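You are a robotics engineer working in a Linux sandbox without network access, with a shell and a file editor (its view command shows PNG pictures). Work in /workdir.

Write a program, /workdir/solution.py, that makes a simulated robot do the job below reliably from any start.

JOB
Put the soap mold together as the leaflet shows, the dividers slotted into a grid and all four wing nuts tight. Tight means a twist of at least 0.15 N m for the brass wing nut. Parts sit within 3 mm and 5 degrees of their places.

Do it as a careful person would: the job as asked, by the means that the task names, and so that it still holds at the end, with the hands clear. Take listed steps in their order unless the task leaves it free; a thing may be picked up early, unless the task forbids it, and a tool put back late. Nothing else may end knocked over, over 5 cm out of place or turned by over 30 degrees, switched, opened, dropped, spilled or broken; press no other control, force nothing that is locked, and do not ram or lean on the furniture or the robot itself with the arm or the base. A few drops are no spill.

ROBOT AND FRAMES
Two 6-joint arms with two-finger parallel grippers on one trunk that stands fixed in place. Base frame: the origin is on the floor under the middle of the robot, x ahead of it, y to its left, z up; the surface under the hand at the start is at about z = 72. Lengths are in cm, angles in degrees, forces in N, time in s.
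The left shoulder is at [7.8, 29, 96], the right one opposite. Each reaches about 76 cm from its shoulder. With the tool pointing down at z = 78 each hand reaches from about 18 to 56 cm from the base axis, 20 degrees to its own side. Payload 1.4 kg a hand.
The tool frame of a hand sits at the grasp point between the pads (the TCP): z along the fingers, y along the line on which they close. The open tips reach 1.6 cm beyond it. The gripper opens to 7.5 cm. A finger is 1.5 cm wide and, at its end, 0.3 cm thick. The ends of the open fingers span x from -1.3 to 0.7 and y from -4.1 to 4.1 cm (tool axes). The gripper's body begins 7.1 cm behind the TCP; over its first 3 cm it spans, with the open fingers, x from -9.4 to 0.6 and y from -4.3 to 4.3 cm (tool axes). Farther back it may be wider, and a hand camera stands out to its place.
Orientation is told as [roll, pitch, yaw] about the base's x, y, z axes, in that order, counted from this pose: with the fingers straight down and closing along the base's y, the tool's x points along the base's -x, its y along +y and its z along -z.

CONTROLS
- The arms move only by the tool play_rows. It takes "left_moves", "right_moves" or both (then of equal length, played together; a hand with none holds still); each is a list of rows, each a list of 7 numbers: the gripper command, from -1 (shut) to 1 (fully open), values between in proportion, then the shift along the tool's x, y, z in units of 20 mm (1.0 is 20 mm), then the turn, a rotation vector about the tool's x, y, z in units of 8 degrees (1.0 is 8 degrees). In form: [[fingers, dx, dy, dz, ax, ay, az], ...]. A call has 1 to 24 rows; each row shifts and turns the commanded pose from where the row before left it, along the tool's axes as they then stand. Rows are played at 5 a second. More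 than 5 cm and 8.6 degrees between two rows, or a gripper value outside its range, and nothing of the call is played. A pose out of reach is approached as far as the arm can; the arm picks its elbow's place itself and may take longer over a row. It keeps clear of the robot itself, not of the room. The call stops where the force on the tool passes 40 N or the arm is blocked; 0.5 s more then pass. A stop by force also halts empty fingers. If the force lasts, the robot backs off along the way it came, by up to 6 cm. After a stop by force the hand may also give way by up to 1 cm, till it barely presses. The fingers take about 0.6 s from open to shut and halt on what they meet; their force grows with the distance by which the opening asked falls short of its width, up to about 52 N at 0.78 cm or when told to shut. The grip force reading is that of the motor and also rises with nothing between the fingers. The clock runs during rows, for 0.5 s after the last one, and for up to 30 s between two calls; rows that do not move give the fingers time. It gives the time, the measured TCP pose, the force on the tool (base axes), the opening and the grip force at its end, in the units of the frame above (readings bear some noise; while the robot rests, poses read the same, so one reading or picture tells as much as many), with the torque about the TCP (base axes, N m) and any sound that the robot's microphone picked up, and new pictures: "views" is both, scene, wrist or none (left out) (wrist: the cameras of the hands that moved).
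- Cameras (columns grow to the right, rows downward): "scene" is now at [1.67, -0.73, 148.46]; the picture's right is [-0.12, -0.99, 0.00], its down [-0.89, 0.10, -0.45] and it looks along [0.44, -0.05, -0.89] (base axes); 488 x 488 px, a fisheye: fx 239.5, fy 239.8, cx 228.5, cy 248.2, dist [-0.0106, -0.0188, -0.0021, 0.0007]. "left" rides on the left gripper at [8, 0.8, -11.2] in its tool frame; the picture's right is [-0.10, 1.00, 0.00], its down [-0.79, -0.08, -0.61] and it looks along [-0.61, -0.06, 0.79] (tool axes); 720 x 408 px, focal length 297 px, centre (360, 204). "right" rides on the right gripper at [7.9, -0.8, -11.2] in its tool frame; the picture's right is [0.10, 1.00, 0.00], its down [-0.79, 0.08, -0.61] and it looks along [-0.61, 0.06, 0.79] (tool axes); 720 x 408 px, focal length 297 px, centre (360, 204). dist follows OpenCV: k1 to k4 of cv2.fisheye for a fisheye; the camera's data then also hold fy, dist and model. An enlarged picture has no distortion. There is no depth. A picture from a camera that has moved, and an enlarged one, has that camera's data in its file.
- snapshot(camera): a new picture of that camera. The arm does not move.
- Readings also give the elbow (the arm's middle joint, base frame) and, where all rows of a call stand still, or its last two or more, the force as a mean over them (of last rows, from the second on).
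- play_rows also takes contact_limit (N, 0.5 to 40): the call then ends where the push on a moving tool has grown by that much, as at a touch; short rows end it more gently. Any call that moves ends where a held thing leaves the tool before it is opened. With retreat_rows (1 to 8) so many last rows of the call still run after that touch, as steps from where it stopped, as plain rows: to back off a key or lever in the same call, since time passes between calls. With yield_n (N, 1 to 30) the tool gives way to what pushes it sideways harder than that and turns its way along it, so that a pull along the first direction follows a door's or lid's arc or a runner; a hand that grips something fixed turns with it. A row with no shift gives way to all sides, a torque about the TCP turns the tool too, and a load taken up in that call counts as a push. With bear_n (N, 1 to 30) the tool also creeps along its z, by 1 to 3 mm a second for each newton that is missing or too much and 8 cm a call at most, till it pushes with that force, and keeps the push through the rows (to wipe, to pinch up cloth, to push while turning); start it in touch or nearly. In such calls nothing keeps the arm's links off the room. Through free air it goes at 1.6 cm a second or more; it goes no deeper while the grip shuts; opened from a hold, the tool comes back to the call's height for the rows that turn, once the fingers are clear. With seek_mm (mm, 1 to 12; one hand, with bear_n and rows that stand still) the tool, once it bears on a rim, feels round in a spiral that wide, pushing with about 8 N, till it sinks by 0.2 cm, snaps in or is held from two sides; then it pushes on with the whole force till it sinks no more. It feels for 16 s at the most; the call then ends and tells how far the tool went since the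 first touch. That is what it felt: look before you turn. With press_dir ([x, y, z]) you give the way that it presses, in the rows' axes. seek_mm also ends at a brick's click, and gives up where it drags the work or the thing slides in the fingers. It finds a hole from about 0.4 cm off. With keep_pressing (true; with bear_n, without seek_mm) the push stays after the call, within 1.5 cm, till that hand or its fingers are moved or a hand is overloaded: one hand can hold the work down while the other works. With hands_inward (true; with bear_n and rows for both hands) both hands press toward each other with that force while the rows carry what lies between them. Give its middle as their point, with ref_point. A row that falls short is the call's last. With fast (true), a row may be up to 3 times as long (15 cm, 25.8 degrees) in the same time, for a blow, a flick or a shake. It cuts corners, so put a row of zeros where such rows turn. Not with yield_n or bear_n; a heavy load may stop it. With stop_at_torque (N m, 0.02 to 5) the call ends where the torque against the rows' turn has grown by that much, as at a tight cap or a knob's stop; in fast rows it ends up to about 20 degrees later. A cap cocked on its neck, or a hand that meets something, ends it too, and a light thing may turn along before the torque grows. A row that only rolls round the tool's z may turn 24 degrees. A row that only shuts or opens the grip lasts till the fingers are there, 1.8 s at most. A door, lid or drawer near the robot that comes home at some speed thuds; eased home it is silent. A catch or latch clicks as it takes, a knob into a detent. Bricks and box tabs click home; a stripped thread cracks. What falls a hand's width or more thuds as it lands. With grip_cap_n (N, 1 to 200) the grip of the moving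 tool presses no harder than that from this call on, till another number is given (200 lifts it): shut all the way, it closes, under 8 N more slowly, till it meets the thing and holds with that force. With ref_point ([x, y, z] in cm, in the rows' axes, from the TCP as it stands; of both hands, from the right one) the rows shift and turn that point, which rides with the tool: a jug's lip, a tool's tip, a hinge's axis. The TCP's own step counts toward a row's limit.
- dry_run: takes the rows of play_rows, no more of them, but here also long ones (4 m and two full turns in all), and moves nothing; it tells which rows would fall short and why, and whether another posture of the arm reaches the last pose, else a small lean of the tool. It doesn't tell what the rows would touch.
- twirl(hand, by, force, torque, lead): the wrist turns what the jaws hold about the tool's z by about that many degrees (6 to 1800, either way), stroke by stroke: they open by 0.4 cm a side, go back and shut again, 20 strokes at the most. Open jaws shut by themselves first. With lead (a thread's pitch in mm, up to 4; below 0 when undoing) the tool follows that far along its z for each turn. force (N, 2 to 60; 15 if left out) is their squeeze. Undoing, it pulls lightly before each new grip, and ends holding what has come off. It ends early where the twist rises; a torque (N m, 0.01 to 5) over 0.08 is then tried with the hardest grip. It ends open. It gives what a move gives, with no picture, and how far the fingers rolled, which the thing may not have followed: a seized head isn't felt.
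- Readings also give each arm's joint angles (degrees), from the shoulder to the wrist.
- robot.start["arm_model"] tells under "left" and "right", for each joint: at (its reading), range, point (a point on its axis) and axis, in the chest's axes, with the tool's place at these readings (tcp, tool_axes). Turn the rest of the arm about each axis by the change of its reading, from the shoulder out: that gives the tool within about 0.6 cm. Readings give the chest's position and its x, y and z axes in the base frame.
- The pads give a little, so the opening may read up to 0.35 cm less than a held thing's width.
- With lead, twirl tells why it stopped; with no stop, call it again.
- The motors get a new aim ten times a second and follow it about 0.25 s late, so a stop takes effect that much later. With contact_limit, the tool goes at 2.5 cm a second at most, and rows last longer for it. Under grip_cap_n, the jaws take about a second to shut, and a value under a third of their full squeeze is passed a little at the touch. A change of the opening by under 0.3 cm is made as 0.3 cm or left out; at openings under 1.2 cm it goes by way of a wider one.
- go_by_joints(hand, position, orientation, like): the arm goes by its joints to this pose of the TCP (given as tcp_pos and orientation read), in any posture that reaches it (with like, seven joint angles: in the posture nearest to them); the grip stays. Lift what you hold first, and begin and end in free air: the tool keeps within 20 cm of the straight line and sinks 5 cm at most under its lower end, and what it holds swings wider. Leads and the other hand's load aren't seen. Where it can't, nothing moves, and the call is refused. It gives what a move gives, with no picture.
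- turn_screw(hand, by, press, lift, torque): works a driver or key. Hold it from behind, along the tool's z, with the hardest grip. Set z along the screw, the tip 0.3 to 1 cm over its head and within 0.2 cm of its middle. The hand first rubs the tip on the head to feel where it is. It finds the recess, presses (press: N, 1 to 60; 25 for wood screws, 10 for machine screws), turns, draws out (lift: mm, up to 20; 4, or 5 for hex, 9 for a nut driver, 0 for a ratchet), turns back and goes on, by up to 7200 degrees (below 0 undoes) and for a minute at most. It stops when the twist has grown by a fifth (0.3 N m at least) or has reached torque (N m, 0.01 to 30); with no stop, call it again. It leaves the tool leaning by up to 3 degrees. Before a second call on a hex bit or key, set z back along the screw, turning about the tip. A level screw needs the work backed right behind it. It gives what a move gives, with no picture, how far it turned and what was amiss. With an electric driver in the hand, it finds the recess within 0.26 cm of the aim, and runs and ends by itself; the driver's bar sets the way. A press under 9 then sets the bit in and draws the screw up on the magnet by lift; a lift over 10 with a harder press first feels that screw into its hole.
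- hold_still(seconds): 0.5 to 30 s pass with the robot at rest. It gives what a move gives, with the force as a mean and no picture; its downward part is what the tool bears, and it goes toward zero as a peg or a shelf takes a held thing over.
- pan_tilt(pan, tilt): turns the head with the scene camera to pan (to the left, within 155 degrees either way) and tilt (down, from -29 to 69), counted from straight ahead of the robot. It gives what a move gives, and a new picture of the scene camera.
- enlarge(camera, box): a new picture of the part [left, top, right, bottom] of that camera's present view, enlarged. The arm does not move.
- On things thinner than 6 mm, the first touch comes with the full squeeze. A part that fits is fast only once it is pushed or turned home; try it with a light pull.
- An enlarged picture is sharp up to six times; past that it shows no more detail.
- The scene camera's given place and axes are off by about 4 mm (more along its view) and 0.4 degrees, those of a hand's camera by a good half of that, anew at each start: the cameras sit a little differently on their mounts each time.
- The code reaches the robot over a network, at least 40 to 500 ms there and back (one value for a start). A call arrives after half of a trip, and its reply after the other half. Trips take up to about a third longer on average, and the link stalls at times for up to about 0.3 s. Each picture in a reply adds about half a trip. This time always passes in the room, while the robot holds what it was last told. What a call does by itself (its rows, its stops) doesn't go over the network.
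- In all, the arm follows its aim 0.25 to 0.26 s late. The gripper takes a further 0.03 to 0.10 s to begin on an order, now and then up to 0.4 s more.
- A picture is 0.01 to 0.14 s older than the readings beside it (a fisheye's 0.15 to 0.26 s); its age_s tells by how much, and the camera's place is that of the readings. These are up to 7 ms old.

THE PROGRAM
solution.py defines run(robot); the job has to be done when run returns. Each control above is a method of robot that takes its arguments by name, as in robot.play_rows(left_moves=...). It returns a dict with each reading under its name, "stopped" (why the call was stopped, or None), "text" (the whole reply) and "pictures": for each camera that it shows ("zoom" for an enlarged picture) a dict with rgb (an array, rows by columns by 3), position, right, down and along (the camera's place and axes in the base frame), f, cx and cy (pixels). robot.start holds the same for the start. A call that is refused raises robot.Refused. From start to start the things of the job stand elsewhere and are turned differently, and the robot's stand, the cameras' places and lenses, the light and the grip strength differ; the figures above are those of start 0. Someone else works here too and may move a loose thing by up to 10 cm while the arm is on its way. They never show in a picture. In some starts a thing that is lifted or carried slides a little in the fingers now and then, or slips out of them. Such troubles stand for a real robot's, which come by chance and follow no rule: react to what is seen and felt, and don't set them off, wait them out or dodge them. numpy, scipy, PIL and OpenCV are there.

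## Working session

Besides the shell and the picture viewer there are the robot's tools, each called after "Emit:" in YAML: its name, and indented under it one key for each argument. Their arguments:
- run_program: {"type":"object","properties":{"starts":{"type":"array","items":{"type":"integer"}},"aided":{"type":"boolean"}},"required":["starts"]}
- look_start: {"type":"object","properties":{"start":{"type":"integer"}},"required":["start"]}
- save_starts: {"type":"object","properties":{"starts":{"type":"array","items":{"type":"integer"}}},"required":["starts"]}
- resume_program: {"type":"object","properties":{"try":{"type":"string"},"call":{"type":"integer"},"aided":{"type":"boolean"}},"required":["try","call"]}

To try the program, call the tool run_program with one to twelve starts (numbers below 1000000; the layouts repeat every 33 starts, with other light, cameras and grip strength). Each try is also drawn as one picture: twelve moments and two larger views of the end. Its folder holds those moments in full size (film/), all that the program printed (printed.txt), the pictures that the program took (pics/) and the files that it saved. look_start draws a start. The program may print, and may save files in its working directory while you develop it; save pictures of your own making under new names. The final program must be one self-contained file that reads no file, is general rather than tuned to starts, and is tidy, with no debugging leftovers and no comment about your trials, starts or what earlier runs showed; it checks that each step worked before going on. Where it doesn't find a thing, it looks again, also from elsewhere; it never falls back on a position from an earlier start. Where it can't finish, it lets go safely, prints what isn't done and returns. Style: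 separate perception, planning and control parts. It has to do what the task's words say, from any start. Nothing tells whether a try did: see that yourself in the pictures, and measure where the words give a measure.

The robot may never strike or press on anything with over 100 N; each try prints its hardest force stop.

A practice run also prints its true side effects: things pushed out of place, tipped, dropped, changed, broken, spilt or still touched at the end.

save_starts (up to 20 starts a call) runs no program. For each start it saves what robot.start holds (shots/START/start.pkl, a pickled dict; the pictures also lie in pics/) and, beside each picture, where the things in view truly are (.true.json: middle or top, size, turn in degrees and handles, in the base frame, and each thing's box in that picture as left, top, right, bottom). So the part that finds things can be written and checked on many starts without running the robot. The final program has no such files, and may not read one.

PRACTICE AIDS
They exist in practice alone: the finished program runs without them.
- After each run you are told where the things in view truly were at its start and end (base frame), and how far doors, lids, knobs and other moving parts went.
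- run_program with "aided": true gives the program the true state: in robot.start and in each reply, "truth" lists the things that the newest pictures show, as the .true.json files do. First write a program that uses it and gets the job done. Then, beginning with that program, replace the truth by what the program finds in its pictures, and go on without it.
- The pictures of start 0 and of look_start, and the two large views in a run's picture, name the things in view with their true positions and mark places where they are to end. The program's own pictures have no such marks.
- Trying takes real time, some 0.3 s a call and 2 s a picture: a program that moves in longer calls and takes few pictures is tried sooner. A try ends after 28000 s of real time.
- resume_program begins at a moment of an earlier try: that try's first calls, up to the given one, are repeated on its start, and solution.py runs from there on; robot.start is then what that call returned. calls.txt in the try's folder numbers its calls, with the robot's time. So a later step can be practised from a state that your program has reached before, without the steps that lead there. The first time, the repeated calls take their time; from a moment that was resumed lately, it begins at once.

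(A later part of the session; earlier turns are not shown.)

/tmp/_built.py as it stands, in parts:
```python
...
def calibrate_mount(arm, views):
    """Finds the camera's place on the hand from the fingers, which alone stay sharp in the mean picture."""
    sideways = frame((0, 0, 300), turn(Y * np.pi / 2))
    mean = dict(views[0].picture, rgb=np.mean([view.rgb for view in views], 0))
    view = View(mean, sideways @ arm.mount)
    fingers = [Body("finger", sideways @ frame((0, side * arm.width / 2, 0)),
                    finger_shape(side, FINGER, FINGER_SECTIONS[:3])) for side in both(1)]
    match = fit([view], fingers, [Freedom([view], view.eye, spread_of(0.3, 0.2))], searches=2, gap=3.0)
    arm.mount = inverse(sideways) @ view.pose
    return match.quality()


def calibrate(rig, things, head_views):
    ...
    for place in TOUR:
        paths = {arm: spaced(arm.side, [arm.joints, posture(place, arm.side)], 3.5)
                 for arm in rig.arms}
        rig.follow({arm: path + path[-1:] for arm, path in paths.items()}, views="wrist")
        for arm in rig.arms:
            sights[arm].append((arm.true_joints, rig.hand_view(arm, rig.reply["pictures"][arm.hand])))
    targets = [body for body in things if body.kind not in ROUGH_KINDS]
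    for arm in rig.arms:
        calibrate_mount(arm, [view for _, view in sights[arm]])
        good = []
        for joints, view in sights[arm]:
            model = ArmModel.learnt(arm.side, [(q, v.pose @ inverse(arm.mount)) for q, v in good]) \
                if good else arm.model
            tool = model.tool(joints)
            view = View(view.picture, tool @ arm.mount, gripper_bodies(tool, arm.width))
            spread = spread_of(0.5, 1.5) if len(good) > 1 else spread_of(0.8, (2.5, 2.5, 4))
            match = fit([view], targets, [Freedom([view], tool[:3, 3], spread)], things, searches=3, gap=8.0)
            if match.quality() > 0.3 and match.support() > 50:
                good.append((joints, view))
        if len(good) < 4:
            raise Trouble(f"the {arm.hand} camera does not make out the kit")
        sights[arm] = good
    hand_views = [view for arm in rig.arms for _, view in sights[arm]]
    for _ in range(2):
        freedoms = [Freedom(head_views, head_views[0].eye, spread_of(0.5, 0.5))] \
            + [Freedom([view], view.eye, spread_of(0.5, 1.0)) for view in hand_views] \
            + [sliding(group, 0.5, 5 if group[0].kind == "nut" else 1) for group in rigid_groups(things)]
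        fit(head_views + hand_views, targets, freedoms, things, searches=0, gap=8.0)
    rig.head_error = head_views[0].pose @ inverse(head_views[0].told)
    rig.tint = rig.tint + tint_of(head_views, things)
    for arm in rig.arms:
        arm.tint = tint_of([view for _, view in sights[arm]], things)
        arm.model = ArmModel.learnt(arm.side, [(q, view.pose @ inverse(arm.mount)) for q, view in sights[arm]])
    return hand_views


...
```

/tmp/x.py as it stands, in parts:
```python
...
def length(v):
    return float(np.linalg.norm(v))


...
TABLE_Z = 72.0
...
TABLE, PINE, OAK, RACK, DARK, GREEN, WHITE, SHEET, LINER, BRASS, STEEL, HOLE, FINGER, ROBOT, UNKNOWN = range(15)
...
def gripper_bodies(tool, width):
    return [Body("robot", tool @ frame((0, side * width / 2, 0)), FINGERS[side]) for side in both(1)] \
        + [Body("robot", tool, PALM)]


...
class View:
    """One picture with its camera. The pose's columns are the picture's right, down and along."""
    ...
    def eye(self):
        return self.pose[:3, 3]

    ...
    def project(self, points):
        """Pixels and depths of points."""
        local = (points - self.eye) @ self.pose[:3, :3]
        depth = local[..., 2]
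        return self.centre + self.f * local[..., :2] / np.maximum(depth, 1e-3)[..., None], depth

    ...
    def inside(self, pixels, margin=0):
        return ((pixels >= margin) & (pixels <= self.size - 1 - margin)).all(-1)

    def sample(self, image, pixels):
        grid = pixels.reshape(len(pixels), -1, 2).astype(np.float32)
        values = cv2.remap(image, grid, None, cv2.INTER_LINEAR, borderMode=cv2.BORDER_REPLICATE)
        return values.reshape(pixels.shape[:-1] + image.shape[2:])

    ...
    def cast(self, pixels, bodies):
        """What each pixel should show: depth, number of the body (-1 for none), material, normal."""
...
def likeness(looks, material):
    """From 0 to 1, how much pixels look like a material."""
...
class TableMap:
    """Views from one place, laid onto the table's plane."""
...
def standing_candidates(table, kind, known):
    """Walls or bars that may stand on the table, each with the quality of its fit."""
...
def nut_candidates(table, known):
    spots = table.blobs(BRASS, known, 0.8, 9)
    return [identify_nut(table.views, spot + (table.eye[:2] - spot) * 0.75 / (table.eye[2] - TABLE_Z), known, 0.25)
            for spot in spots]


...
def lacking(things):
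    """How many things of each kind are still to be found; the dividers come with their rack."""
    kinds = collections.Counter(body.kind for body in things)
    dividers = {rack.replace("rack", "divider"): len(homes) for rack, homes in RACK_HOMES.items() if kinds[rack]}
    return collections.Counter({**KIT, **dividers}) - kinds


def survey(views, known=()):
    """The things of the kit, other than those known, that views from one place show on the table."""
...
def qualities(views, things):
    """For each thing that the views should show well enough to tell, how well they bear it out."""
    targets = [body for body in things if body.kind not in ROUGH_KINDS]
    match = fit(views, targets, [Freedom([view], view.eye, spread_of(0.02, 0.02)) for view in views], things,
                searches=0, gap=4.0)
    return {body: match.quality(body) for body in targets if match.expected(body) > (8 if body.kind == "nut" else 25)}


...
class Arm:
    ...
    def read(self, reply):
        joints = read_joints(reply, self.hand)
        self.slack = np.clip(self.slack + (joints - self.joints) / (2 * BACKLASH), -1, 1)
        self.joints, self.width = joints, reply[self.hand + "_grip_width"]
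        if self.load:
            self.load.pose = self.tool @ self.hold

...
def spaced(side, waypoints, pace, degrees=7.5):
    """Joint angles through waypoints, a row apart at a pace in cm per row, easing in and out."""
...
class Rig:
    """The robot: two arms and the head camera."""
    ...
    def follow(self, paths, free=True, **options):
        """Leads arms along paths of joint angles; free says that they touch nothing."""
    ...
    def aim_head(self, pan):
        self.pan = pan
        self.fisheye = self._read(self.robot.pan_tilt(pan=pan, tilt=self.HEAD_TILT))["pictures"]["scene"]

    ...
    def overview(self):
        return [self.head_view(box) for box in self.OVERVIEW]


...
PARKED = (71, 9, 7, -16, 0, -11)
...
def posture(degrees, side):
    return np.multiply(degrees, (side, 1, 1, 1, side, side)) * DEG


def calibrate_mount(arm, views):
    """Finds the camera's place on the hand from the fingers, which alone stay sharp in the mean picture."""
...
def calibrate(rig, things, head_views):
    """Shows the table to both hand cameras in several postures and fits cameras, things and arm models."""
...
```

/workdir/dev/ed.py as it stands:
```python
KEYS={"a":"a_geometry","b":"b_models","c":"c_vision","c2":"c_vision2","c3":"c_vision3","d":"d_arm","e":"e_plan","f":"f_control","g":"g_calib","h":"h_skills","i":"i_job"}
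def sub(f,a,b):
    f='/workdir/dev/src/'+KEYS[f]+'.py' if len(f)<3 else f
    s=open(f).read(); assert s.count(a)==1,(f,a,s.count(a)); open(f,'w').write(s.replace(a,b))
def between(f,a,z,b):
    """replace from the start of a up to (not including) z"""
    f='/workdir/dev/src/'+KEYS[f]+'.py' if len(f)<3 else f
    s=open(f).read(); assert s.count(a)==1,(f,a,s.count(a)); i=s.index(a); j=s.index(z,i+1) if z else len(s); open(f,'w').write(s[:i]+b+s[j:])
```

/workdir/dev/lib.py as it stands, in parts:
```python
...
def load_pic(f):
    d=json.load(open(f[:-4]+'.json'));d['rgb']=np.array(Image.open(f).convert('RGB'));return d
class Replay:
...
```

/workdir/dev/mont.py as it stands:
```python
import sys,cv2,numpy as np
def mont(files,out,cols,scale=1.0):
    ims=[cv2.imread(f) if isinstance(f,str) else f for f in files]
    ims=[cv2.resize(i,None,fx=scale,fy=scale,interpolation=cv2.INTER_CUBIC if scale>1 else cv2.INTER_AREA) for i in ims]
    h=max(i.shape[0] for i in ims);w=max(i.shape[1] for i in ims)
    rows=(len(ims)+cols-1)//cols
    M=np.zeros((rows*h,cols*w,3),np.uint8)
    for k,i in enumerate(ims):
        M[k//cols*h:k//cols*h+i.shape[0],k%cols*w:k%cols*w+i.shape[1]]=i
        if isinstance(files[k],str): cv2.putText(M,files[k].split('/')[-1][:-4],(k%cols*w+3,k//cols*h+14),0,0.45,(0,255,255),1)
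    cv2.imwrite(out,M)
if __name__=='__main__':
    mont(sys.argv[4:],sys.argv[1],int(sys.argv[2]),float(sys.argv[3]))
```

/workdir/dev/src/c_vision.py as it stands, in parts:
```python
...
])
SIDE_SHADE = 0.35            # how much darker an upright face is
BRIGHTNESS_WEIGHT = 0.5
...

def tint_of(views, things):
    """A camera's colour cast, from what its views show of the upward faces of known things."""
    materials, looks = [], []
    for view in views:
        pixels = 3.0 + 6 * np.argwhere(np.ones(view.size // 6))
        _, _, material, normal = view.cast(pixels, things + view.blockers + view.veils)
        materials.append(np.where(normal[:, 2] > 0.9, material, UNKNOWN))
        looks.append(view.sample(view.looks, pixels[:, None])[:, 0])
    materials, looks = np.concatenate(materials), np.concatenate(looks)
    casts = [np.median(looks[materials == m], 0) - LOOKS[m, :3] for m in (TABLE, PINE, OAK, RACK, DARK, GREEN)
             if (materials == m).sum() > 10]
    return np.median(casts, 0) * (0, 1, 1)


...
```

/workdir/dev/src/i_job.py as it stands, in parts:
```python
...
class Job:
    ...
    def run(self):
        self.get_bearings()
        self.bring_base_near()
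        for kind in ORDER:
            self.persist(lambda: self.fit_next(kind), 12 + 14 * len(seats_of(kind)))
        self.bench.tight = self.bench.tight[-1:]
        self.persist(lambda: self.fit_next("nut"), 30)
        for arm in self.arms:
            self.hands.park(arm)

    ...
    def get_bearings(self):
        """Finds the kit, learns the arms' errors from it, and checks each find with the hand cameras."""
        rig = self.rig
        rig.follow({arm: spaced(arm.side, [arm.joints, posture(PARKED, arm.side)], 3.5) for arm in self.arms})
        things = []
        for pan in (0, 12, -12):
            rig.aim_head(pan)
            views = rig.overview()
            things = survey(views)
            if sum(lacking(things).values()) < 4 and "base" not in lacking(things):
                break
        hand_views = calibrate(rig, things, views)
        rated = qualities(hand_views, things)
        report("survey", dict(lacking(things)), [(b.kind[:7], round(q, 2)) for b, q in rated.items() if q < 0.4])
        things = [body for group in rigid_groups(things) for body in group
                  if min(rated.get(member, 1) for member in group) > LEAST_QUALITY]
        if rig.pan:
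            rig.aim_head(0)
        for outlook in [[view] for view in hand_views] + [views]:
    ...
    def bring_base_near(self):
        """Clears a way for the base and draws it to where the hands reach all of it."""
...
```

```bash
cd /workdir; cat > /tmp/t1.py <<'E'
exec(open('/workdir/dev/lib.py').read())
seen={}
for d in sorted(glob.glob('/workdir/runs/0*_start*'))+sorted(glob.glob('/workdir/shots/*')):
    s=int(d.split('start')[-1]) if 'start' in d else int(d.split('/')[-1])
    if s in seen or not os.path.exists(d+'/pics/000_scene.png'): continue
    row=[]
    for c in ('scene','left','right'):
        p=load_pic(d+'/pics/000_%s.png'%c)
        rgb=p['rgb'].astype(np.float32)
        logs=np.log(cv2.GaussianBlur(rgb,(0,0),0.7)+12)
        L=np.dstack([logs.mean(2),logs[...,0]-logs[...,1],logs[...,2]-logs[...,1]])
        if c=='scene': L=L[190:300,110:350]
        L=L.reshape(-1,3)
        # mode
        H,ex,ey=np.histogram2d(L[:,1],L[:,2],bins=(np.arange(-1,1,.02),)*2)
        H=ndimage.gaussian_filter(H,1.5)
        i,j=np.unravel_index(H.argmax(),H.shape)
        m=(np.abs(L[:,1]-ex[i]-.01)<.06)&(np.abs(L[:,2]-ey[j]-.01)<.06)
        row+= [*np.median(L[m],0),m.mean()]
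    seen[s]=row
for s in sorted(seen): print(s,np.array(seen[s]))
A=np.array(list(seen.values()));print(np.median(A,0));print(A.std(0))
E
python3 /tmp/t1.py
python3 dev/mont.py /tmp/m.png 3 0.6 runs/053_start110/pics/00[345]_zoom.png runs/053_start111/pics/00[345]_zoom.png
```

```text
0 [ 4.42 -0.15  0.11  0.4   4.81 -0.23  0.19  0.28  4.48 -0.15  0.11  0.37]
1 [ 5.16  0.01  0.01  0.44  4.69 -0.3   0.29  0.19  4.23 -0.17  0.16  0.26]
2 [ 5.46  0.01  0.    0.35  4.72 -0.29  0.29  0.29  4.5  -0.21  0.22  0.42]
3 [ 4.3  -0.19  0.15  0.41  4.49 -0.23  0.19  0.35  4.39 -0.19  0.16  0.38]
4 [ 4.25 -0.07  0.11  0.29  4.51 -0.31  0.25  0.35  4.47 -0.29  0.24  0.41]
5 [ 5.25  0.02 -0.    0.42  4.19 -0.11  0.07  0.26  4.22 -0.11  0.07  0.32]
6 [ 4.11 -0.17  0.15  0.39  4.68 -0.22  0.25  0.22  4.27 -0.16  0.14  0.33]
7 [ 5.44 -0.02  0.02  0.27  5.   -0.2   0.17  0.26  4.63 -0.1   0.07  0.36]
8 [ 4.31 -0.17  0.12  0.48  4.34 -0.21  0.15  0.42  4.37 -0.19  0.12  0.4 ]
9 [ 4.95 -0.22  0.19  0.31  5.05 -0.25  0.22  0.34  4.73 -0.23  0.2   0.31]
10 [ 5.38 -0.01  0.01  0.41  4.33 -0.09  0.17  0.19  4.4  -0.28  0.24  0.33]
11 [ 5.17  0.05  0.01  0.5   4.61 -0.2   0.2   0.33  4.35 -0.32  0.26  0.32]
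12 [ 5.25 -0.02  0.02  0.48  4.6  -0.31  0.25  0.34  4.42 -0.25  0.2   0.28]
13 [ 4.65 -0.19  0.13  0.32  5.09 -0.29  0.2   0.29  4.72 -0.18  0.11  0.31]
14 [ 4.43 -0.09  0.1   0.46  4.66 -0.17  0.17  0.37  4.41 -0.13  0.12  0.39]
15 [ 4.7  -0.23  0.25  0.54  4.77 -0.23  0.24  0.35  4.49 -0.19  0.19  0.4 ]
16 [ 4.82 -0.2   0.21  0.33  4.79 -0.27  0.26  0.29  4.25 -0.18  0.15  0.37]
17 [ 5.26  0.08 -0.02  0.33  4.28 -0.23  0.24  0.35  4.3  -0.17  0.2   0.36]
18 [ 4.53 -0.2   0.23  0.28  4.6  -0.25  0.26  0.38  4.42 -0.21  0.22  0.3 ]
19 [ 5.3   0.03 -0.01  0.36  4.6  -0.17  0.16  0.37  4.25 -0.14  0.1   0.37]
20 [ 4.27 -0.14  0.15  0.4   4.97 -0.27  0.25  0.3   4.33 -0.08  0.09  0.32]
21 [ 5.2   0.03  0.02  0.34  4.81 -0.28  0.27  0.27  4.44 -0.19  0.15  0.37]
22 [ 4.73 -0.27  0.23  0.5   4.84 -0.27  0.23  0.3   4.33 -0.28  0.25  0.43]
23 [ 4.3  -0.22  0.21  0.37  4.76 -0.3   0.29  0.26  4.42 -0.23  0.23  0.26]
24 [ 4.78 -0.24  0.19  0.39  4.65 -0.22  0.19  0.33  4.46 -0.19  0.15  0.28]
25 [ 4.5  -0.22  0.21  0.5   4.64 -0.25  0.25  0.29  4.51 -0.26  0.23  0.28]
26 [ 4.19 -0.15  0.13  0.5   4.38 -0.14  0.09  0.48  4.42 -0.1   0.09  0.46]
27 [ 4.13  0.07  0.05  0.52  4.34 -0.21  0.18  0.34  4.26 -0.21  0.17  0.36]
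28 [ 5.52  0.03 -0.04  0.3   4.85 -0.23  0.19  0.34  4.21 -0.14  0.09  0.27]
29 [ 5.33 -0.01  0.03  0.39  4.6  -0.23  0.24  0.28  4.28 -0.18  0.17  0.4 ]
30 [ 5.32  0.02 -0.01  0.42  4.74 -0.21  0.21  0.34  4.3  -0.2   0.19  0.42]
31 [ 4.4  -0.16  0.11  0.42  4.61 -0.15  0.11  0.27  4.7  -0.14  0.1   0.38]
33 [ 5.04  0.02  0.03  0.47  4.29 -0.22  0.19  0.36  4.41 -0.18  0.16  0.34]
34 [ 4.31 -0.16  0.13  0.38  4.69 -0.28  0.29  0.21  4.37 -0.17  0.15  0.29]
35 [ 5.16  0.03  0.03  0.33  4.72 -0.26  0.25  0.25  4.49 -0.13  0.12  0.37]
36 [ 5.37  0.05 -0.02  0.31  4.83 -0.28  0.23  0.28  4.26 -0.22  0.17  0.37]
37 [ 5.33  0.01  0.    0.32  4.66 -0.24  0.26  0.23  4.31 -0.17  0.18  0.33]
38 [ 4.36 -0.2   0.18  0.46  4.56 -0.24  0.21  0.33  4.23 -0.21  0.17  0.29]
39 [ 4.84 -0.18  0.21  0.29  4.89 -0.2   0.2   0.23  4.17 -0.17  0.16  0.32]
40 [ 5.3   0.    0.01  0.51  5.03 -0.27  0.26  0.29  4.61 -0.21  0.17  0.4 ]
41 [ 4.18 -0.27  0.28  0.4   4.51 -0.29  0.32  0.34  4.2  -0.24  0.27  0.36]
42 [ 4.43 -0.21  0.17  0.4   4.83 -0.26  0.24  0.31  4.38 -0.21  0.18  0.33]
43 [ 4.33 -0.17  0.13  0.42  4.74 -0.27  0.27  0.23  4.34 -0.18  0.13  0.35]
44 [ 4.58 -0.17  0.12  0.45  4.59 -0.19  0.11  0.39  4.63 -0.11  0.09  0.32]
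45 [ 4.43 -0.33  0.25  0.52  4.79 -0.31  0.25  0.35  4.26 -0.24  0.21  0.33]
47 [ 5.41  0.03 -0.    0.44  4.59 -0.22  0.22  0.39  4.48 -0.19  0.2   0.38]
48 [ 5.1  -0.02  0.04  0.36  4.58 -0.27  0.24  0.36  4.57 -0.19  0.17  0.3 ]
49 [ 4.62 -0.26  0.23  0.42  4.93 -0.28  0.25  0.32  4.41 -0.15  0.12  0.45]
50 [ 4.48 -0.13  0.09  0.37  4.42 -0.1   0.09  0.27  4.83 -0.12  0.09  0.31]
51 [ 4.26 -0.29  0.25  0.4   4.68 -0.31  0.26  0.39  4.53 -0.3   0.25  0.42]
53 [ 4.44 -0.11  0.08  0.35  4.82 -0.21  0.19  0.3   4.5  -0.16  0.15  0.36]
54 [ 4.41 -0.19  0.21  0.44  4.58 -0.17  0.17  0.4   4.36 -0.15  0.15  0.26]
55 [ 4.52 -0.21  0.22  0.3   4.77 -0.27  0.29  0.33  4.38 -0.19  0.21  0.4 ]
56 [ 5.35  0.01  0.02  0.32  4.76 -0.31  0.29  0.22  4.44 -0.18  0.17  0.27]
57 [ 4.43 -0.15  0.13  0.22  4.5  -0.16  0.13  0.36  4.31 -0.11  0.1   0.35]
58 [ 4.7  -0.15  0.16  0.4   4.96 -0.24  0.26  0.26  4.76 -0.17  0.16  0.3 ]
59 [ 4.26 -0.25  0.2   0.35  4.54 -0.26  0.25  0.35  4.31 -0.21  0.19  0.38]
60 [ 4.33  0.08  0.02  0.53  4.52 -0.27  0.22  0.38  4.41 -0.19  0.17  0.36]
61 [ 4.15 -0.24  0.17  0.38  4.78 -0.27  0.25  0.24  4.36 -0.16  0.15  0.32]
62 [ 4.33 -0.15  0.14  0.37  4.81 -0.27  0.25  0.27  4.42 -0.17  0.14  0.38]
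66 [ 3.63  0.02  0.01  0.39  4.79 -0.21  0.21  0.24  4.4  -0.13  0.1   0.35]
67 [ 5.12  0.07  0.    0.48  4.78 -0.17  0.21  0.22  4.36 -0.22  0.17  0.32]
68 [ 4.68 -0.23  0.23  0.39  4.66 -0.24  0.23  0.27  4.38 -0.18  0.14  0.37]
69 [ 4.23 -0.2   0.22  0.44  4.73 -0.24  0.21  0.36  4.39 -0.21  0.2   0.38]
70 [ 5.39 -0.    0.01  0.26  4.5  -0.28  0.25  0.28  4.43 -0.26  0.21  0.38]
71 [ 4.22 -0.14  0.08  0.34  4.58 -0.16  0.09  0.26  4.72 -0.14  0.09  0.35]
72 [ 4.31 -0.17  0.13  0.35  4.93 -0.18  0.16  0.23  4.61 -0.15  0.13  0.34]
73 [ 5.16  0.01  0.01  0.33  4.82 -0.27  0.22  0.31  4.3  -0.23  0.17  0.43]
74 [ 4.8  -0.35  0.28  0.26  4.87 -0.33  0.28  0.2   4.34 -0.25  0.19  0.35]
75 [ 3.63  0.07 -0.01  0.35  4.92 -0.23  0.18  0.38  4.61 -0.15  0.14  0.4 ]
76 [ 4.44 -0.1   0.09  0.42  4.58 -0.14  0.15  0.22  4.41 -0.11  0.11  0.35]
77 [ 4.31 -0.12  0.11  0.38  4.62 -0.18  0.19  0.27  4.4  -0.17  0.15  0.36]
78 [ 4.39 -0.19  0.19  0.47  4.91 -0.24  0.24  0.32  4.45 -0.15  0.18  0.27]
79 [ 5.42  0.    0.03  0.39  4.88 -0.23  0.27  0.24  4.56 -0.17  0.19  0.38]
80 [ 4.3  -0.19  0.15  0.45  4.8  -0.27  0.23  0.2   4.39 -0.12  0.13  0.37]
81 [ 5.03 -0.02  0.01  0.48  4.71 -0.21  0.17  0.33  4.43 -0.17  0.12  0.31]
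82 [ 4.32 -0.15  0.11  0.31  4.68 -0.19  0.18  0.25  4.3  -0.14  0.09  0.35]
83 [ 4.36 -0.18  0.22  0.33  4.3  -0.21  0.23  0.22  4.59 -0.22  0.25  0.28]
84 [ 5.1  -0.    0.03  0.24  4.22 -0.14  0.14  0.27  4.46 -0.19  0.16  0.32]
85 [ 5.22  0.03  0.01  0.46  4.77 -0.19  0.2   0.41  4.44 -0.18  0.16  0.38]
107 [ 4.86 -0.01  0.03  0.53  4.43 -0.22  0.17  0.31  4.36 -0.22  0.17  0.41]
108 [ 4.29 -0.2   0.15  0.33  4.8  -0.29  0.29  0.31  4.43 -0.18  0.18  0.25]
109 [ 4.36 -0.19  0.12  0.33  4.9  -0.27  0.2   0.23  4.54 -0.21  0.15  0.32]
110 [ 4.32 -0.05  0.04  0.53  4.4  -0.19  0.12  0.43  4.45 -0.17  0.1   0.31]
111 [ 4.29 -0.18  0.17  0.34  4.73 -0.27  0.26  0.26  4.38 -0.21  0.17  0.27]
144 [ 5.01 -0.28  0.28  0.29  4.99 -0.27  0.28  0.33  4.45 -0.2   0.21  0.24]
[ 4.52 -0.15  0.11  0.39  4.7  -0.24  0.23  0.3   4.41 -0.18  0.16  0.35]
[0.46 0.11 0.09 0.08 0.2  0.05 0.05 0.06 0.14 0.05 0.05 0.05][ WARN:0@0.028] global loadsave.cpp:275 findDecoder imread_('runs/053_start111/pics/00[345]_zoom.png'): can't open/read file: check file path/integrity
Traceback (most recent call last):
  File "/workdir/dev/mont.py", line 13, in <module>
    mont(sys.argv[4:],sys.argv[1],int(sys.argv[2]),float(sys.argv[3]))
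    ~~~~^^^^^^^^^^^^^^^^^^^^^^^^^^^^^^^^^^^^^^^^^^^^^^^^^^^^^^^^^^^^^^
  File "/workdir/dev/mont.py", line 4, in mont
    ims=[cv2.resize(i,None,fx=scale,fy=scale,interpolation=cv2.INTER_CUBIC if scale>1 else cv2.INTER_AREA) for i in ims]
         ~~~~~~~~~~^^^^^^^^^^^^^^^^^^^^^^^^^^^^^^^^^^^^^^^^^^^^^^^^^^^^^^^^^^^^^^^^^^^^^^^^^^^^^^^^^^^^^^^
cv2.error: OpenCV(4.12.0) /io/opencv/modules/imgproc/src/resize.cpp:4208: error: (-215:Assertion failed) !ssize.empty() in function 'resize'
```

View /tmp/m.png

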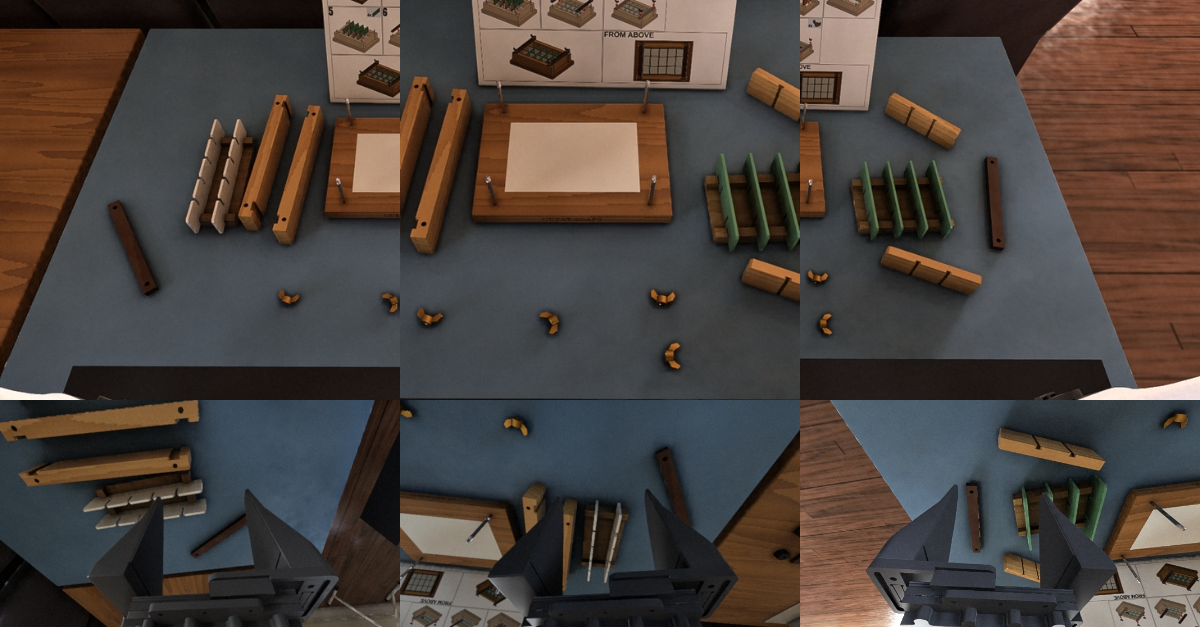

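```bash
cd /workdir; cat > /tmp/t1.py <<'E'
exec(open('/workdir/dev/lib.py').read())
seen={}
for d in sorted(glob.glob('/workdir/runs/0*_start*')):
    s=int(d.split('start')[-1])
    if s in seen or not all(os.path.exists(d+'/pics/00%d_zoom.png'%i) for i in (3,4,5)): continue
    V=[View(load_pic(d+'/pics/00%d_zoom.png'%i)) for i in (3,4,5)]
    spots=np.array(list(itertools.product(np.arange(25,60,.5),np.arange(-40,40,.5),[72.])))
    L=[]
    for v in V:
        p,dep=v.project(spots); L.append(v.sample(v.looks,p[v.inside(p)][:,None])[:,0])
    L=np.vstack(L)
    warm=L[:,1]-L[:,2]
    m=warm<np.percentile(warm,50)
    H,ex,ey=np.histogram2d(L[:,1],L[:,2],bins=(np.arange(-1,1,.02),)*2)
    H=ndimage.gaussian_filter(H,1.5)
    i,j=np.unravel_index(H.argmax(),H.shape)
    k=(np.abs(L[:,1]-ex[i]-.01)<.08)&(np.abs(L[:,2]-ey[j]-.01)<.08)
    w=warm>np.percentile(warm,88)
    seen[s]=[*np.median(L[m],0),*np.median(L[k],0),k.mean(),*np.percentile(warm[m],[5,50,95]),*np.median(L[w],0)]
    seen[s].append(int(d.split('/')[-1][:3]))
for s in sorted(seen): print(s,np.array(seen[s]))
A=np.array(list(seen.values()));print(np.median(A,0));print(A.std(0))
E
python3 /tmp/t1.py
```

```text
0 [ 4.4  -0.17  0.13  4.4  -0.17  0.13  0.47 -0.44 -0.3  -0.18  4.29  0.4  -0.51 12.  ]
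1 [ 4.33 -0.21  0.18  4.26 -0.19  0.15  0.49 -0.5  -0.38 -0.28  4.22  0.36 -0.46 36.  ]
2 [ 4.48 -0.22  0.21  4.43 -0.21  0.19  0.6  -0.51 -0.42 -0.35  4.38  0.36 -0.46 36.  ]
3 [ 4.36 -0.2   0.16  4.35 -0.2   0.16  0.48 -0.48 -0.36 -0.25  4.37  0.36 -0.49 18.  ]
4 [ 4.31 -0.29  0.23  4.28 -0.29  0.23  0.54 -0.6  -0.52 -0.44  4.22  0.3  -0.43 36.  ]
5 [ 4.23 -0.17  0.12  4.21 -0.17  0.11  0.42 -0.44 -0.28 -0.14  4.19  0.4  -0.51 12.  ]
6 [ 4.17 -0.19  0.16  4.08 -0.17  0.14  0.44 -0.53 -0.35 -0.26  4.19  0.35 -0.45 36.  ]
7 [ 4.63 -0.2   0.16  4.6  -0.19  0.15  0.58 -0.47 -0.36 -0.27  4.47  0.37 -0.48 21.  ]
8 [ 4.43 -0.17  0.12  4.43 -0.16  0.11  0.52 -0.37 -0.28 -0.21  4.39  0.37 -0.5  36.  ]
9 [ 4.54 -0.2   0.18  4.61 -0.21  0.19  0.43 -0.47 -0.37 -0.22  4.47  0.39 -0.5  27.  ]
10 [ 4.24 -0.22  0.18  4.2  -0.2   0.17  0.42 -0.59 -0.4  -0.28  4.35  0.31 -0.41 14.  ]
11 [ 4.38 -0.16  0.17  4.37 -0.16  0.16  0.54 -0.45 -0.33 -0.24  4.31  0.39 -0.46 14.  ]
12 [ 4.32 -0.26  0.21  4.29 -0.26  0.2   0.53 -0.56 -0.47 -0.39  4.31  0.31 -0.44 14.  ]
13 [ 4.76 -0.21  0.15  4.77 -0.21  0.16  0.44 -0.49 -0.36 -0.2   4.62  0.36 -0.5  14.  ]
14 [ 4.42 -0.12  0.12  4.38 -0.11  0.11  0.57 -0.34 -0.24 -0.16  4.32  0.45 -0.52 14.  ]
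15 [ 4.59 -0.22  0.24  4.54 -0.21  0.22  0.61 -0.52 -0.46 -0.38  4.44  0.34 -0.41 14.  ]
16 [ 4.24 -0.16  0.16  4.26 -0.17  0.17  0.47 -0.44 -0.32 -0.21  4.26  0.41 -0.49 14.  ]
17 [ 4.25 -0.15  0.17  4.28 -0.15  0.18  0.44 -0.43 -0.32 -0.16  4.29  0.41 -0.48 14.  ]
18 [ 4.33 -0.21  0.22  4.34 -0.21  0.22  0.47 -0.5  -0.43 -0.3   4.34  0.38 -0.44 14.  ]
19 [ 4.44 -0.18  0.15  4.43 -0.18  0.15  0.53 -0.44 -0.33 -0.24  4.3   0.39 -0.51 14.  ]
20 [ 4.27 -0.16  0.17  4.25 -0.16  0.17  0.52 -0.45 -0.33 -0.23  4.25  0.42 -0.48 46.  ]
21 [ 4.29 -0.19  0.16  4.28 -0.19  0.16  0.47 -0.5  -0.35 -0.24  4.26  0.37 -0.47 46.  ]
22 [ 4.46 -0.26  0.24  4.46 -0.26  0.24  0.5  -0.57 -0.5  -0.4   4.43  0.32 -0.43 46.  ]
23 [ 4.28 -0.23  0.21  4.27 -0.23  0.21  0.41 -0.59 -0.44 -0.29  4.21  0.33 -0.43 46.  ]
24 [ 4.41 -0.22  0.16  4.46 -0.23  0.17  0.43 -0.48 -0.38 -0.23  4.32  0.37 -0.52 46.  ]
25 [ 4.52 -0.23  0.22  4.5  -0.23  0.22  0.53 -0.56 -0.46 -0.35  4.38  0.33 -0.44 46.  ]
26 [ 4.5  -0.15  0.12  4.48 -0.14  0.12  0.61 -0.31 -0.27 -0.24  4.39  0.38 -0.46 46.  ]
27 [ 4.33 -0.21  0.19  4.34 -0.21  0.2   0.43 -0.51 -0.4  -0.2   4.26  0.37 -0.45 46.  ]
28 [ 4.21 -0.11  0.07  4.25 -0.12  0.08  0.37 -0.31 -0.17  0.04  4.27  0.46 -0.57 46.  ]
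29 [ 4.48 -0.26  0.25  4.49 -0.26  0.25  0.49 -0.57 -0.5  -0.39  4.35  0.33 -0.43 46.  ]
30 [ 4.15 -0.18  0.16  4.14 -0.18  0.16  0.44 -0.47 -0.33 -0.19  4.16  0.38 -0.49 46.  ]
31 [ 4.45 -0.16  0.11  4.4  -0.15  0.09  0.52 -0.46 -0.27 -0.22  4.38  0.35 -0.48 46.  ]
33 [ 4.31 -0.19  0.16  4.31 -0.19  0.16  0.5  -0.44 -0.36 -0.27  4.24  0.36 -0.46 40.  ]
34 [ 4.31 -0.19  0.17  4.24 -0.18  0.14  0.46 -0.48 -0.36 -0.26  4.22  0.37 -0.47 40.  ]
35 [ 4.38 -0.19  0.21  4.31 -0.18  0.19  0.63 -0.5  -0.4  -0.33  4.22  0.37 -0.44 40.  ]
36 [ 4.25 -0.16  0.14  4.28 -0.17  0.14  0.45 -0.43 -0.3  -0.15  4.33  0.4  -0.5  40.  ]
37 [ 4.2  -0.19  0.18  4.14 -0.17  0.17  0.44 -0.52 -0.37 -0.27  4.15  0.37 -0.44 44.  ]
38 [ 4.27 -0.21  0.17  4.32 -0.21  0.18  0.45 -0.47 -0.38 -0.24  4.22  0.39 -0.49 40.  ]
39 [ 4.27 -0.13  0.14  4.27 -0.13  0.14  0.47 -0.42 -0.27 -0.15  4.28  0.43 -0.49 40.  ]
40 [ 4.64 -0.25  0.22  4.59 -0.24  0.21  0.59 -0.57 -0.47 -0.39  4.48  0.31 -0.42 40.  ]
41 [ 4.31 -0.28  0.28  4.33 -0.28  0.28  0.47 -0.63 -0.57 -0.43  4.21  0.31 -0.4  40.  ]
42 [ 4.37 -0.23  0.19  4.32 -0.22  0.17  0.5  -0.53 -0.41 -0.32  4.34  0.34 -0.45 40.  ]
43 [ 4.14 -0.17  0.13  4.12 -0.17  0.12  0.4  -0.5  -0.3  -0.17  4.26  0.36 -0.48 40.  ]
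44 [ 4.63 -0.19  0.13  4.61 -0.18  0.12  0.54 -0.4  -0.32 -0.21  4.5   0.36 -0.49 40.  ]
45 [ 4.28 -0.33  0.26  4.34 -0.34  0.26  0.44 -0.66 -0.59 -0.45  4.32  0.25 -0.42 40.  ]
47 [ 4.57 -0.2   0.2   4.54 -0.19  0.19  0.56 -0.48 -0.4  -0.31  4.48  0.37 -0.45 44.  ]
48 [ 4.52 -0.25  0.22  4.48 -0.24  0.2   0.61 -0.54 -0.46 -0.38  4.31  0.3  -0.41 44.  ]
49 [ 4.33 -0.24  0.2   4.31 -0.24  0.2   0.52 -0.56 -0.45 -0.34  4.32  0.33 -0.44 44.  ]
50 [ 4.48 -0.14  0.1   4.41 -0.12  0.08  0.47 -0.41 -0.23 -0.16  4.46  0.38 -0.48 44.  ]
51 [ 4.13 -0.3   0.25  4.13 -0.3   0.25  0.51 -0.61 -0.55 -0.44  4.12  0.29 -0.42 44.  ]
53 [ 4.47 -0.13  0.1   4.47 -0.13  0.1   0.5  -0.35 -0.23 -0.12  4.41  0.44 -0.54 51.  ]
54 [ 4.38 -0.16  0.18  4.42 -0.17  0.19  0.43 -0.45 -0.34 -0.18  4.27  0.42 -0.48 51.  ]
55 [ 4.41 -0.22  0.23  4.4  -0.22  0.23  0.52 -0.54 -0.45 -0.36  4.4   0.35 -0.42 51.  ]
56 [ 4.28 -0.2   0.18  4.23 -0.18  0.17  0.33 -0.58 -0.38 -0.24  4.26  0.36 -0.44 51.  ]
57 [ 4.24 -0.11  0.08  4.25 -0.11  0.08  0.48 -0.31 -0.19 -0.07  4.15  0.46 -0.57 51.  ]
58 [ 4.77 -0.18  0.18  4.73 -0.16  0.15  0.47 -0.49 -0.35 -0.27  4.63  0.37 -0.44 51.  ]
59 [ 4.38 -0.28  0.23  4.37 -0.28  0.23  0.51 -0.6  -0.51 -0.42  4.22  0.31 -0.43 51.  ]
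60 [ 4.31 -0.2   0.16  4.32 -0.2   0.16  0.47 -0.46 -0.35 -0.22  4.28  0.37 -0.48 51.  ]
61 [ 4.05 -0.25  0.17  4.04 -0.24  0.17  0.42 -0.59 -0.41 -0.27  4.06  0.3  -0.44 51.  ]
62 [ 4.29 -0.19  0.18  4.14 -0.15  0.14  0.38 -0.49 -0.37 -0.24  4.2   0.38 -0.47 51.  ]
66 [ 4.3  -0.21  0.13  4.28 -0.2   0.13  0.43 -0.48 -0.34 -0.19  4.19  0.37 -0.51 53.  ]
67 [ 4.43 -0.16  0.18  4.32 -0.14  0.14  0.46 -0.45 -0.34 -0.23  4.3   0.4  -0.46 53.  ]
68 [ 4.42 -0.21  0.19  4.35 -0.2   0.17  0.64 -0.5  -0.4  -0.33  4.27  0.35 -0.45 53.  ]
69 [ 4.1  -0.2   0.23  4.11 -0.21  0.23  0.47 -0.51 -0.43 -0.3   4.2   0.38 -0.44 53.  ]
70 [ 4.42 -0.27  0.23  4.42 -0.27  0.23  0.51 -0.59 -0.49 -0.39  4.32  0.31 -0.44 51.  ]
71 [ 4.39 -0.18  0.12  4.36 -0.17  0.11  0.42 -0.46 -0.29 -0.16  4.29  0.37 -0.5  53.  ]
72 [ 4.44 -0.18  0.15  4.35 -0.16  0.13  0.48 -0.47 -0.33 -0.24  4.4   0.36 -0.46 53.  ]
73 [ 4.34 -0.21  0.18  4.3  -0.21  0.17  0.57 -0.48 -0.39 -0.31  4.22  0.37 -0.47 53.  ]
74 [ 4.39 -0.31  0.24  4.37 -0.3   0.23  0.44 -0.69 -0.54 -0.42  4.36  0.25 -0.41 42.  ]
75 [ 4.38 -0.18  0.13  4.4  -0.18  0.13  0.48 -0.4  -0.3  -0.18  4.31  0.42 -0.56 42.  ]
76 [ 4.4  -0.09  0.08  4.36 -0.08  0.07  0.48 -0.34 -0.17 -0.07  4.46  0.43 -0.51 42.  ]
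77 [ 4.3  -0.14  0.13  4.3  -0.14  0.13  0.5  -0.39 -0.27 -0.16  4.28  0.42 -0.51 42.  ]
78 [ 4.23 -0.2   0.2   4.26 -0.2   0.2   0.47 -0.49 -0.4  -0.28  4.28  0.38 -0.47 42.  ]
79 [ 4.49 -0.19  0.2   4.47 -0.19  0.19  0.5  -0.53 -0.39 -0.3   4.41  0.36 -0.43 42.  ]
80 [ 4.33 -0.21  0.17  4.28 -0.2   0.17  0.54 -0.53 -0.38 -0.32  4.25  0.34 -0.46 42.  ]
81 [ 4.38 -0.27  0.19  4.35 -0.26  0.18  0.57 -0.53 -0.45 -0.38  4.19  0.29 -0.45 42.  ]
82 [ 4.33 -0.17  0.13  4.28 -0.15  0.12  0.44 -0.45 -0.29 -0.2   4.28  0.39 -0.49 42.  ]
83 [ 4.37 -0.19  0.23  4.31 -0.19  0.22  0.41 -0.56 -0.42 -0.28  4.36  0.36 -0.42 42.  ]
84 [ 4.19 -0.21  0.17  4.18 -0.21  0.17  0.44 -0.53 -0.38 -0.27  4.16  0.35 -0.45 42.  ]
85 [ 4.45 -0.19  0.18  4.4  -0.18  0.17  0.56 -0.47 -0.36 -0.28  4.36  0.38 -0.47 42.  ]
107 [ 4.27 -0.23  0.19  4.24 -0.23  0.18  0.5  -0.55 -0.42 -0.35  4.19  0.3  -0.42 53.  ]
108 [ 4.36 -0.24  0.19  4.41 -0.25  0.2   0.41 -0.56 -0.43 -0.28  4.26  0.35 -0.48 53.  ]
109 [ 4.25 -0.2   0.12  4.2  -0.19  0.12  0.38 -0.48 -0.31 -0.15  4.38  0.34 -0.5  53.  ]
110 [ 4.42 -0.05  0.04  4.4  -0.04  0.04  0.57 -0.13 -0.09 -0.02  4.29  0.5  -0.57 53.  ]
111 [ 4.31 -0.21  0.21  4.36 -0.22  0.22  0.41 -0.53 -0.42 -0.28  4.29  0.36 -0.45 51.  ]
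144 [ 4.35 -0.24  0.25  4.43 -0.24  0.26  0.41 -0.6  -0.48 -0.32  4.39  0.34 -0.41 53.  ]
[ 4.35 -0.2   0.18  4.34 -0.19  0.17  0.48 -0.49 -0.37 -0.26  4.29  0.37 -0.46 42.  ]
[ 0.13  0.05  0.05  0.13  0.05  0.05  0.06  0.09  0.09  0.1   0.1   0.04  0.04 12.52]
```

```bash
cd /workdir; nproc; cat > /tmp/t2.py <<'E'
import os
os.environ['OMP_NUM_THREADS']='1';os.environ['OPENBLAS_NUM_THREADS']='1'
exec(open('/workdir/dev/lib.py').read())
cv2.setNumThreads(1)
def table_colour(views):
    spots = np.array(list(itertools.product(np.arange(25., 60), np.arange(-40., 40), [TABLE_Z])))
    looks = []
    for view in views:
        pixels, depth = view.project(spots)
        pixels = pixels[view.inside(pixels) & (depth > 1)]
        pixels = pixels[view.cast(pixels, view.blockers)[1] < 0]
        if len(pixels): looks.append(view.sample(view.looks, pixels[:, None])[:, 0])
    looks = np.vstack(looks)
    warm = looks[:,1] - looks[:,2]
    return np.median(looks[warm < np.median(warm)], 0)
def one(run):
    try:
        robot=Replay(run);rig=Rig(robot)
        rig.follow({a:spaced(a.side,[a.joints,posture(PARKED,a.side)],3.5) for a in rig.arms})
        rig.aim_head(0);V=rig.overview();things=survey(V)
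        H=calibrate(rig,things,V)
        hl=[v for v in H if v.eye[1]>0 and 0 or v.picture.get('name','')=='x']
        n=len(H)//2
        return run,np.r_[table_colour(V)[1:]-rig.tint[1:],rig.tint[1:],table_colour(H[:4])[1:]-rig.arms[0].tint[1:],rig.arms[0].tint[1:],table_colour(H[-4:])[1:]-rig.arms[1].tint[1:],rig.arms[1].tint[1:]]
    except Exception as e: return run,repr(e)
from multiprocessing import Pool
runs=[d.split('/')[-1] for d in sorted(glob.glob('/workdir/runs/05[13]_start*'))]
with Pool(4) as P:
    R=P.map(one,runs)
for r in R: print(*r)
A=np.array([r[1] for r in R if not isinstance(r[1],str)]);print(np.median(A,0),A.std(0))
E
time python3 /tmp/t2.py
```

```text
2
051_start111 [-0.21  0.17 -0.    0.04 -0.23  0.14 -0.01  0.05 -0.2   0.17 -0.03  0.02]
051_start53 [-0.18  0.16  0.05 -0.06 -0.2   0.15  0.02  0.   -0.18  0.16  0.02 -0.01]
051_start54 [-0.21  0.17  0.04  0.01 -0.21  0.16  0.04 -0.01 -0.2   0.15  0.04 -0.  ]
051_start55 [-0.22  0.17 -0.01  0.06 -0.2   0.15 -0.05  0.11 -0.19  0.18 -0.03  0.05]
051_start56 [-0.19  0.13 -0.01  0.05 -0.19  0.12 -0.05  0.08 -0.19  0.16 -0.    0.03]
051_start57 [-0.21  0.15  0.1  -0.07 -0.21  0.14  0.06 -0.04 -0.19  0.15  0.06 -0.03]
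051_start58 [-0.21  0.14  0.03  0.03 -0.25  0.15  0.    0.1  -0.13  0.13 -0.05  0.05]
051_start59 [-0.23  0.17 -0.05  0.06 -0.2   0.19 -0.06  0.06 -0.19  0.18 -0.03  0.02]
051_start60 [-0.19  0.16 -0.01 -0.   -0.19  0.15 -0.07  0.04 -0.17  0.16 -0.02  0.  ]
051_start61 [-0.2   0.12 -0.04  0.06 -0.19  0.08 -0.02  0.05 -0.18  0.13  0.01  0.01]
051_start62 [-0.24  0.16  0.05  0.02 -0.23  0.19 -0.04  0.05 -0.19  0.15  0.    0.01]
051_start70 [-0.22  0.19 -0.05  0.04 -0.21  0.18 -0.07  0.06 -0.18  0.18 -0.07  0.02]
053_start107 [-0.21  0.15 -0.02  0.04 -0.22  0.13 -0.02  0.08 -0.19  0.14 -0.05  0.05]
053_start108 [-0.23  0.18 -0.01  0.01 -0.23  0.18 -0.04  0.08 -0.2   0.18 -0.    0.02]
053_start109 [-0.19  0.14 -0.01 -0.02 -0.16  0.11 -0.05  0.03 -0.16  0.14 -0.04 -0.01]
053_start110 AssertionError((6, 'pan_tilt', 'play_rows'))
053_start144 [-0.2   0.17 -0.03  0.07 -0.23  0.14 -0.01  0.07 -0.19  0.17 -0.02  0.04]
053_start66 [-0.2   0.16 -0.   -0.02 -0.21  0.15  0.02  0.   -0.18  0.16  0.05 -0.07]
053_start67 [-0.22  0.16  0.06  0.02 -0.19  0.16  0.05  0.02 -0.2   0.16 -0.04  0.02]
053_start68 [-0.22  0.18  0.01  0.01 -0.21  0.17  0.    0.04 -0.2   0.18 -0.01 -0.01]
053_start69 [-0.19  0.17 -0.01  0.06 -0.18  0.15 -0.06  0.06 -0.17  0.16 -0.03  0.02]
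053_start71 [-0.2   0.14  0.01 -0.02 -0.21  0.12 -0.    0.03 -0.18  0.15 -0.   -0.04]
053_start72 [-0.19  0.13  0.01  0.02 -0.2   0.15  0.03 -0.01 -0.16  0.14  0.02 -0.02]
053_start73 [-0.21  0.18 -0.    0.   -0.21  0.19 -0.05  0.03 -0.2   0.18 -0.03 -0.  ]
[-0.21  0.16 -0.    0.02 -0.21  0.15 -0.02  0.05 -0.19  0.16 -0.02  0.01] [0.01 0.02 0.04 0.04 0.02 0.03 0.04 0.04 0.02 0.02 0.03 0.03]
real	4m6.682s
user	8m3.838s
sys	0m2.340s
```

```bash
cd /workdir/dev; cat > p.py <<'E'
from ed import *
sub('c','''def tint_of(views, things):''','''def balance(views):
    """Takes the colour cast out of a camera's views, going by the table's blue top alone; gives the cast."""
    spots = np.array(list(itertools.product(np.arange(25.0, 60), np.arange(-40.0, 40), [TABLE_Z])))
    looks = []
    for view in views:
        pixels, depth = view.project(spots)
        shown = view.inside(pixels) & (depth > 1) & (view.cast(pixels, view.blockers)[1] < 0)
        looks.append(view.sample(view.looks, pixels[:, None])[shown, 0])
    colours = np.vstack(looks)[:, 1:]
    warmth = colours[:, 0] - colours[:, 1]
    cast = np.r_[0, np.median(colours[warmth <= np.median(warmth)], 0) - TABLE_COLOUR]
    for view in views:
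        view.looks -= np.float32(cast)
    return cast


def tint_of(views, things):''')
sub('c','''SIDE_SHADE = 0.35 ''','''TABLE_COLOUR = (-0.21, 0.16)  # of the table's top between the things, light and shade together
SIDE_SHADE = 0.35 ''')
sub('g','''    view = View(mean, sideways @ arm.mount)''','''    view = View(mean, sideways @ arm.mount, tint=arm.tint)''')
sub('g','''        calibrate_mount(arm, [view for _, view in sights[arm]])
''','''        arm.tint = arm.tint + balance([view for _, view in sights[arm]])
        calibrate_mount(arm, [view for _, view in sights[arm]])
''')
sub('g','''gripper_bodies(tool, arm.width))
            spread''','''gripper_bodies(tool, arm.width), tint=arm.tint)
            spread''')
sub('g','''        arm.tint = tint_of([view''','''        arm.tint = arm.tint + tint_of([view''')
sub('i','''            views = rig.overview()
            things = survey(views)
''','''            views = rig.overview()
            rig.tint = rig.tint + balance(views)
            things = survey(views)
''')
sub('i','''        self.get_bearings()
        self.bring_base_near()''','''        try:
            self.get_bearings()
        except self.mishaps as mishap:
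            print(f"Looking again, because {mishap}.")
            self.get_bearings()
        self.bring_base_near()''')
E
python3 p.py; cd ..; cat > /tmp/t3.py <<'E'
import os
os.environ['OMP_NUM_THREADS']='1';os.environ['OPENBLAS_NUM_THREADS']='1'
exec(open('/workdir/dev/lib.py').read())
cv2.setNumThreads(1)
def one(d):
    V=[View(load_pic(d+'/pics/00%d_zoom.png'%i)) for i in (3,4,5)]
    a=survey(V);c=balance(V);b=survey(V)
    return d.split('/')[-1],c,dict(lacking(a)),dict(lacking(b))
from multiprocessing import Pool
seen={}
for d in sorted(glob.glob('/workdir/runs/0[45]*_start*')):
    if all(os.path.exists(d+'/pics/00%d_zoom.png'%i) for i in (3,4,5)): seen.setdefault(int(d.split('start')[-1]),d)
pick=[seen[s] for s in (110,28,57,76,53,50,45,41,74,51,59,61,39,31,26,69,67,107,108,109,144,66) if s in seen]
with Pool(2) as P:
    for r in P.imap(one,pick): print(*r,flush=True)
E
time python3 /tmp/t3.py
```

```text
053_start110 [ 0.    0.16 -0.12] {'base': 1, 'leaflet': 1, 'green rack': 1, 'white rack': 1, 'long wall': 2, 'short wall': 2, 'bar': 2, 'nut': 4} {}
046_start28 [ 0.    0.09 -0.09] {} {}
051_start57 [ 0.    0.1  -0.08] {} {}
042_start76 [ 0.    0.12 -0.08] {} {}
051_start53 [ 0.    0.08 -0.06] {} {}
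044_start50 [ 0.    0.07 -0.06] {} {}
040_start45 [ 0.   -0.12  0.1 ] {} {}
040_start41 [ 0.   -0.07  0.12] {} {}
042_start74 [ 0.   -0.1   0.08] {'long wall': 1} {}
044_start51 [ 0.   -0.09  0.09] {} {}
051_start59 [ 0.   -0.07  0.07] {} {}
051_start61 [ 0.   -0.04  0.01] {} {}
040_start39 [ 0.    0.08 -0.02] {} {}
046_start31 [ 0.    0.05 -0.05] {} {'nut': 1}
046_start26 [ 0.    0.06 -0.04] {} {}
053_start69 [0.   0.01 0.07] {} {}
053_start67 [0.   0.05 0.02] {} {}
053_start107 [ 0.   -0.02  0.03] {} {}
053_start108 [ 0.   -0.03  0.03] {} {}
053_start109 [ 0.    0.01 -0.04] {} {'bar': 1}
053_start144 [ 0.   -0.02  0.09] {} {}
053_start66 [ 0.    0.   -0.03] {} {}
real	3m29.296s
user	6m41.856s
sys	0m0.942s
```

```bash
cd /workdir; cat > /tmp/t4.py <<'E'
exec(open('/workdir/dev/lib.py').read())
ims=[]
for d,kind in (('runs/053_start109','bar'),('runs/046_start31','nut')):
    V=[View(load_pic(d+'/pics/00%d_zoom.png'%i)) for i in (3,4,5)]
    a=survey(V);c=balance(V);b=survey(V)
    for x in a:
        if x.kind==kind: print(x.position,[round(length(x.position-y.position),1) for y in b if y.kind==kind], qualities(V,a).get(x))
    T=TableMap(V);known=[x for x in b if x.kind!=kind and (kind=='nut' or x.kind!='nut')]
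    r=standing_candidates(T,kind,known) if kind=='bar' else nut_candidates(T,known)
    print([(round(q,2),x.position) for q,x in r])
    f=likeness(T.looks,DARK if kind=='bar' else BRASS)
    ims+=[np.dstack([f*255,T.table*80+f*175,f*255]).astype(np.uint8)[::-1,::-1][:,:]]
    ims+=[cv2.resize(np.hstack([v.rgb[...,::-1] for v in V]).astype(np.uint8),(780,260),interpolation=cv2.INTER_AREA)]
mont(ims,'/tmp/m.png',2)
E
python3 /tmp/t4.py
```

```text
[ 45.38 -54.72  72.6 ] [0.0] 0.6408889172953814
[51.85 39.39 72.6 ] [94.3] 0.3448389031216083
[(0.64, array([ 45.38, -54.71,  72.6 ])), (0.35, array([ 48.04, -55.3 ,  72.6 ]))]
[58.28 21.09 73.13] [0.0, 13.8, 49.0] 0.6274158467357441
[44.48 20.06 72.75] [13.8, 0.4, 45.8] 0.5387972597642982
[ 44.09 -25.78  73.13] [49.0, 45.9, 0.1] 0.5180151645681755
[ 68.73 -20.17  72.01] [42.6, 47.0, 25.4] 0.38794867556428964
[(0.54, array([ 44.06, -25.77,  73.13])), (0.64, array([44.55, 20.13, 73.13])), (0.68, array([58.27, 21.08, 73.13]))]
```

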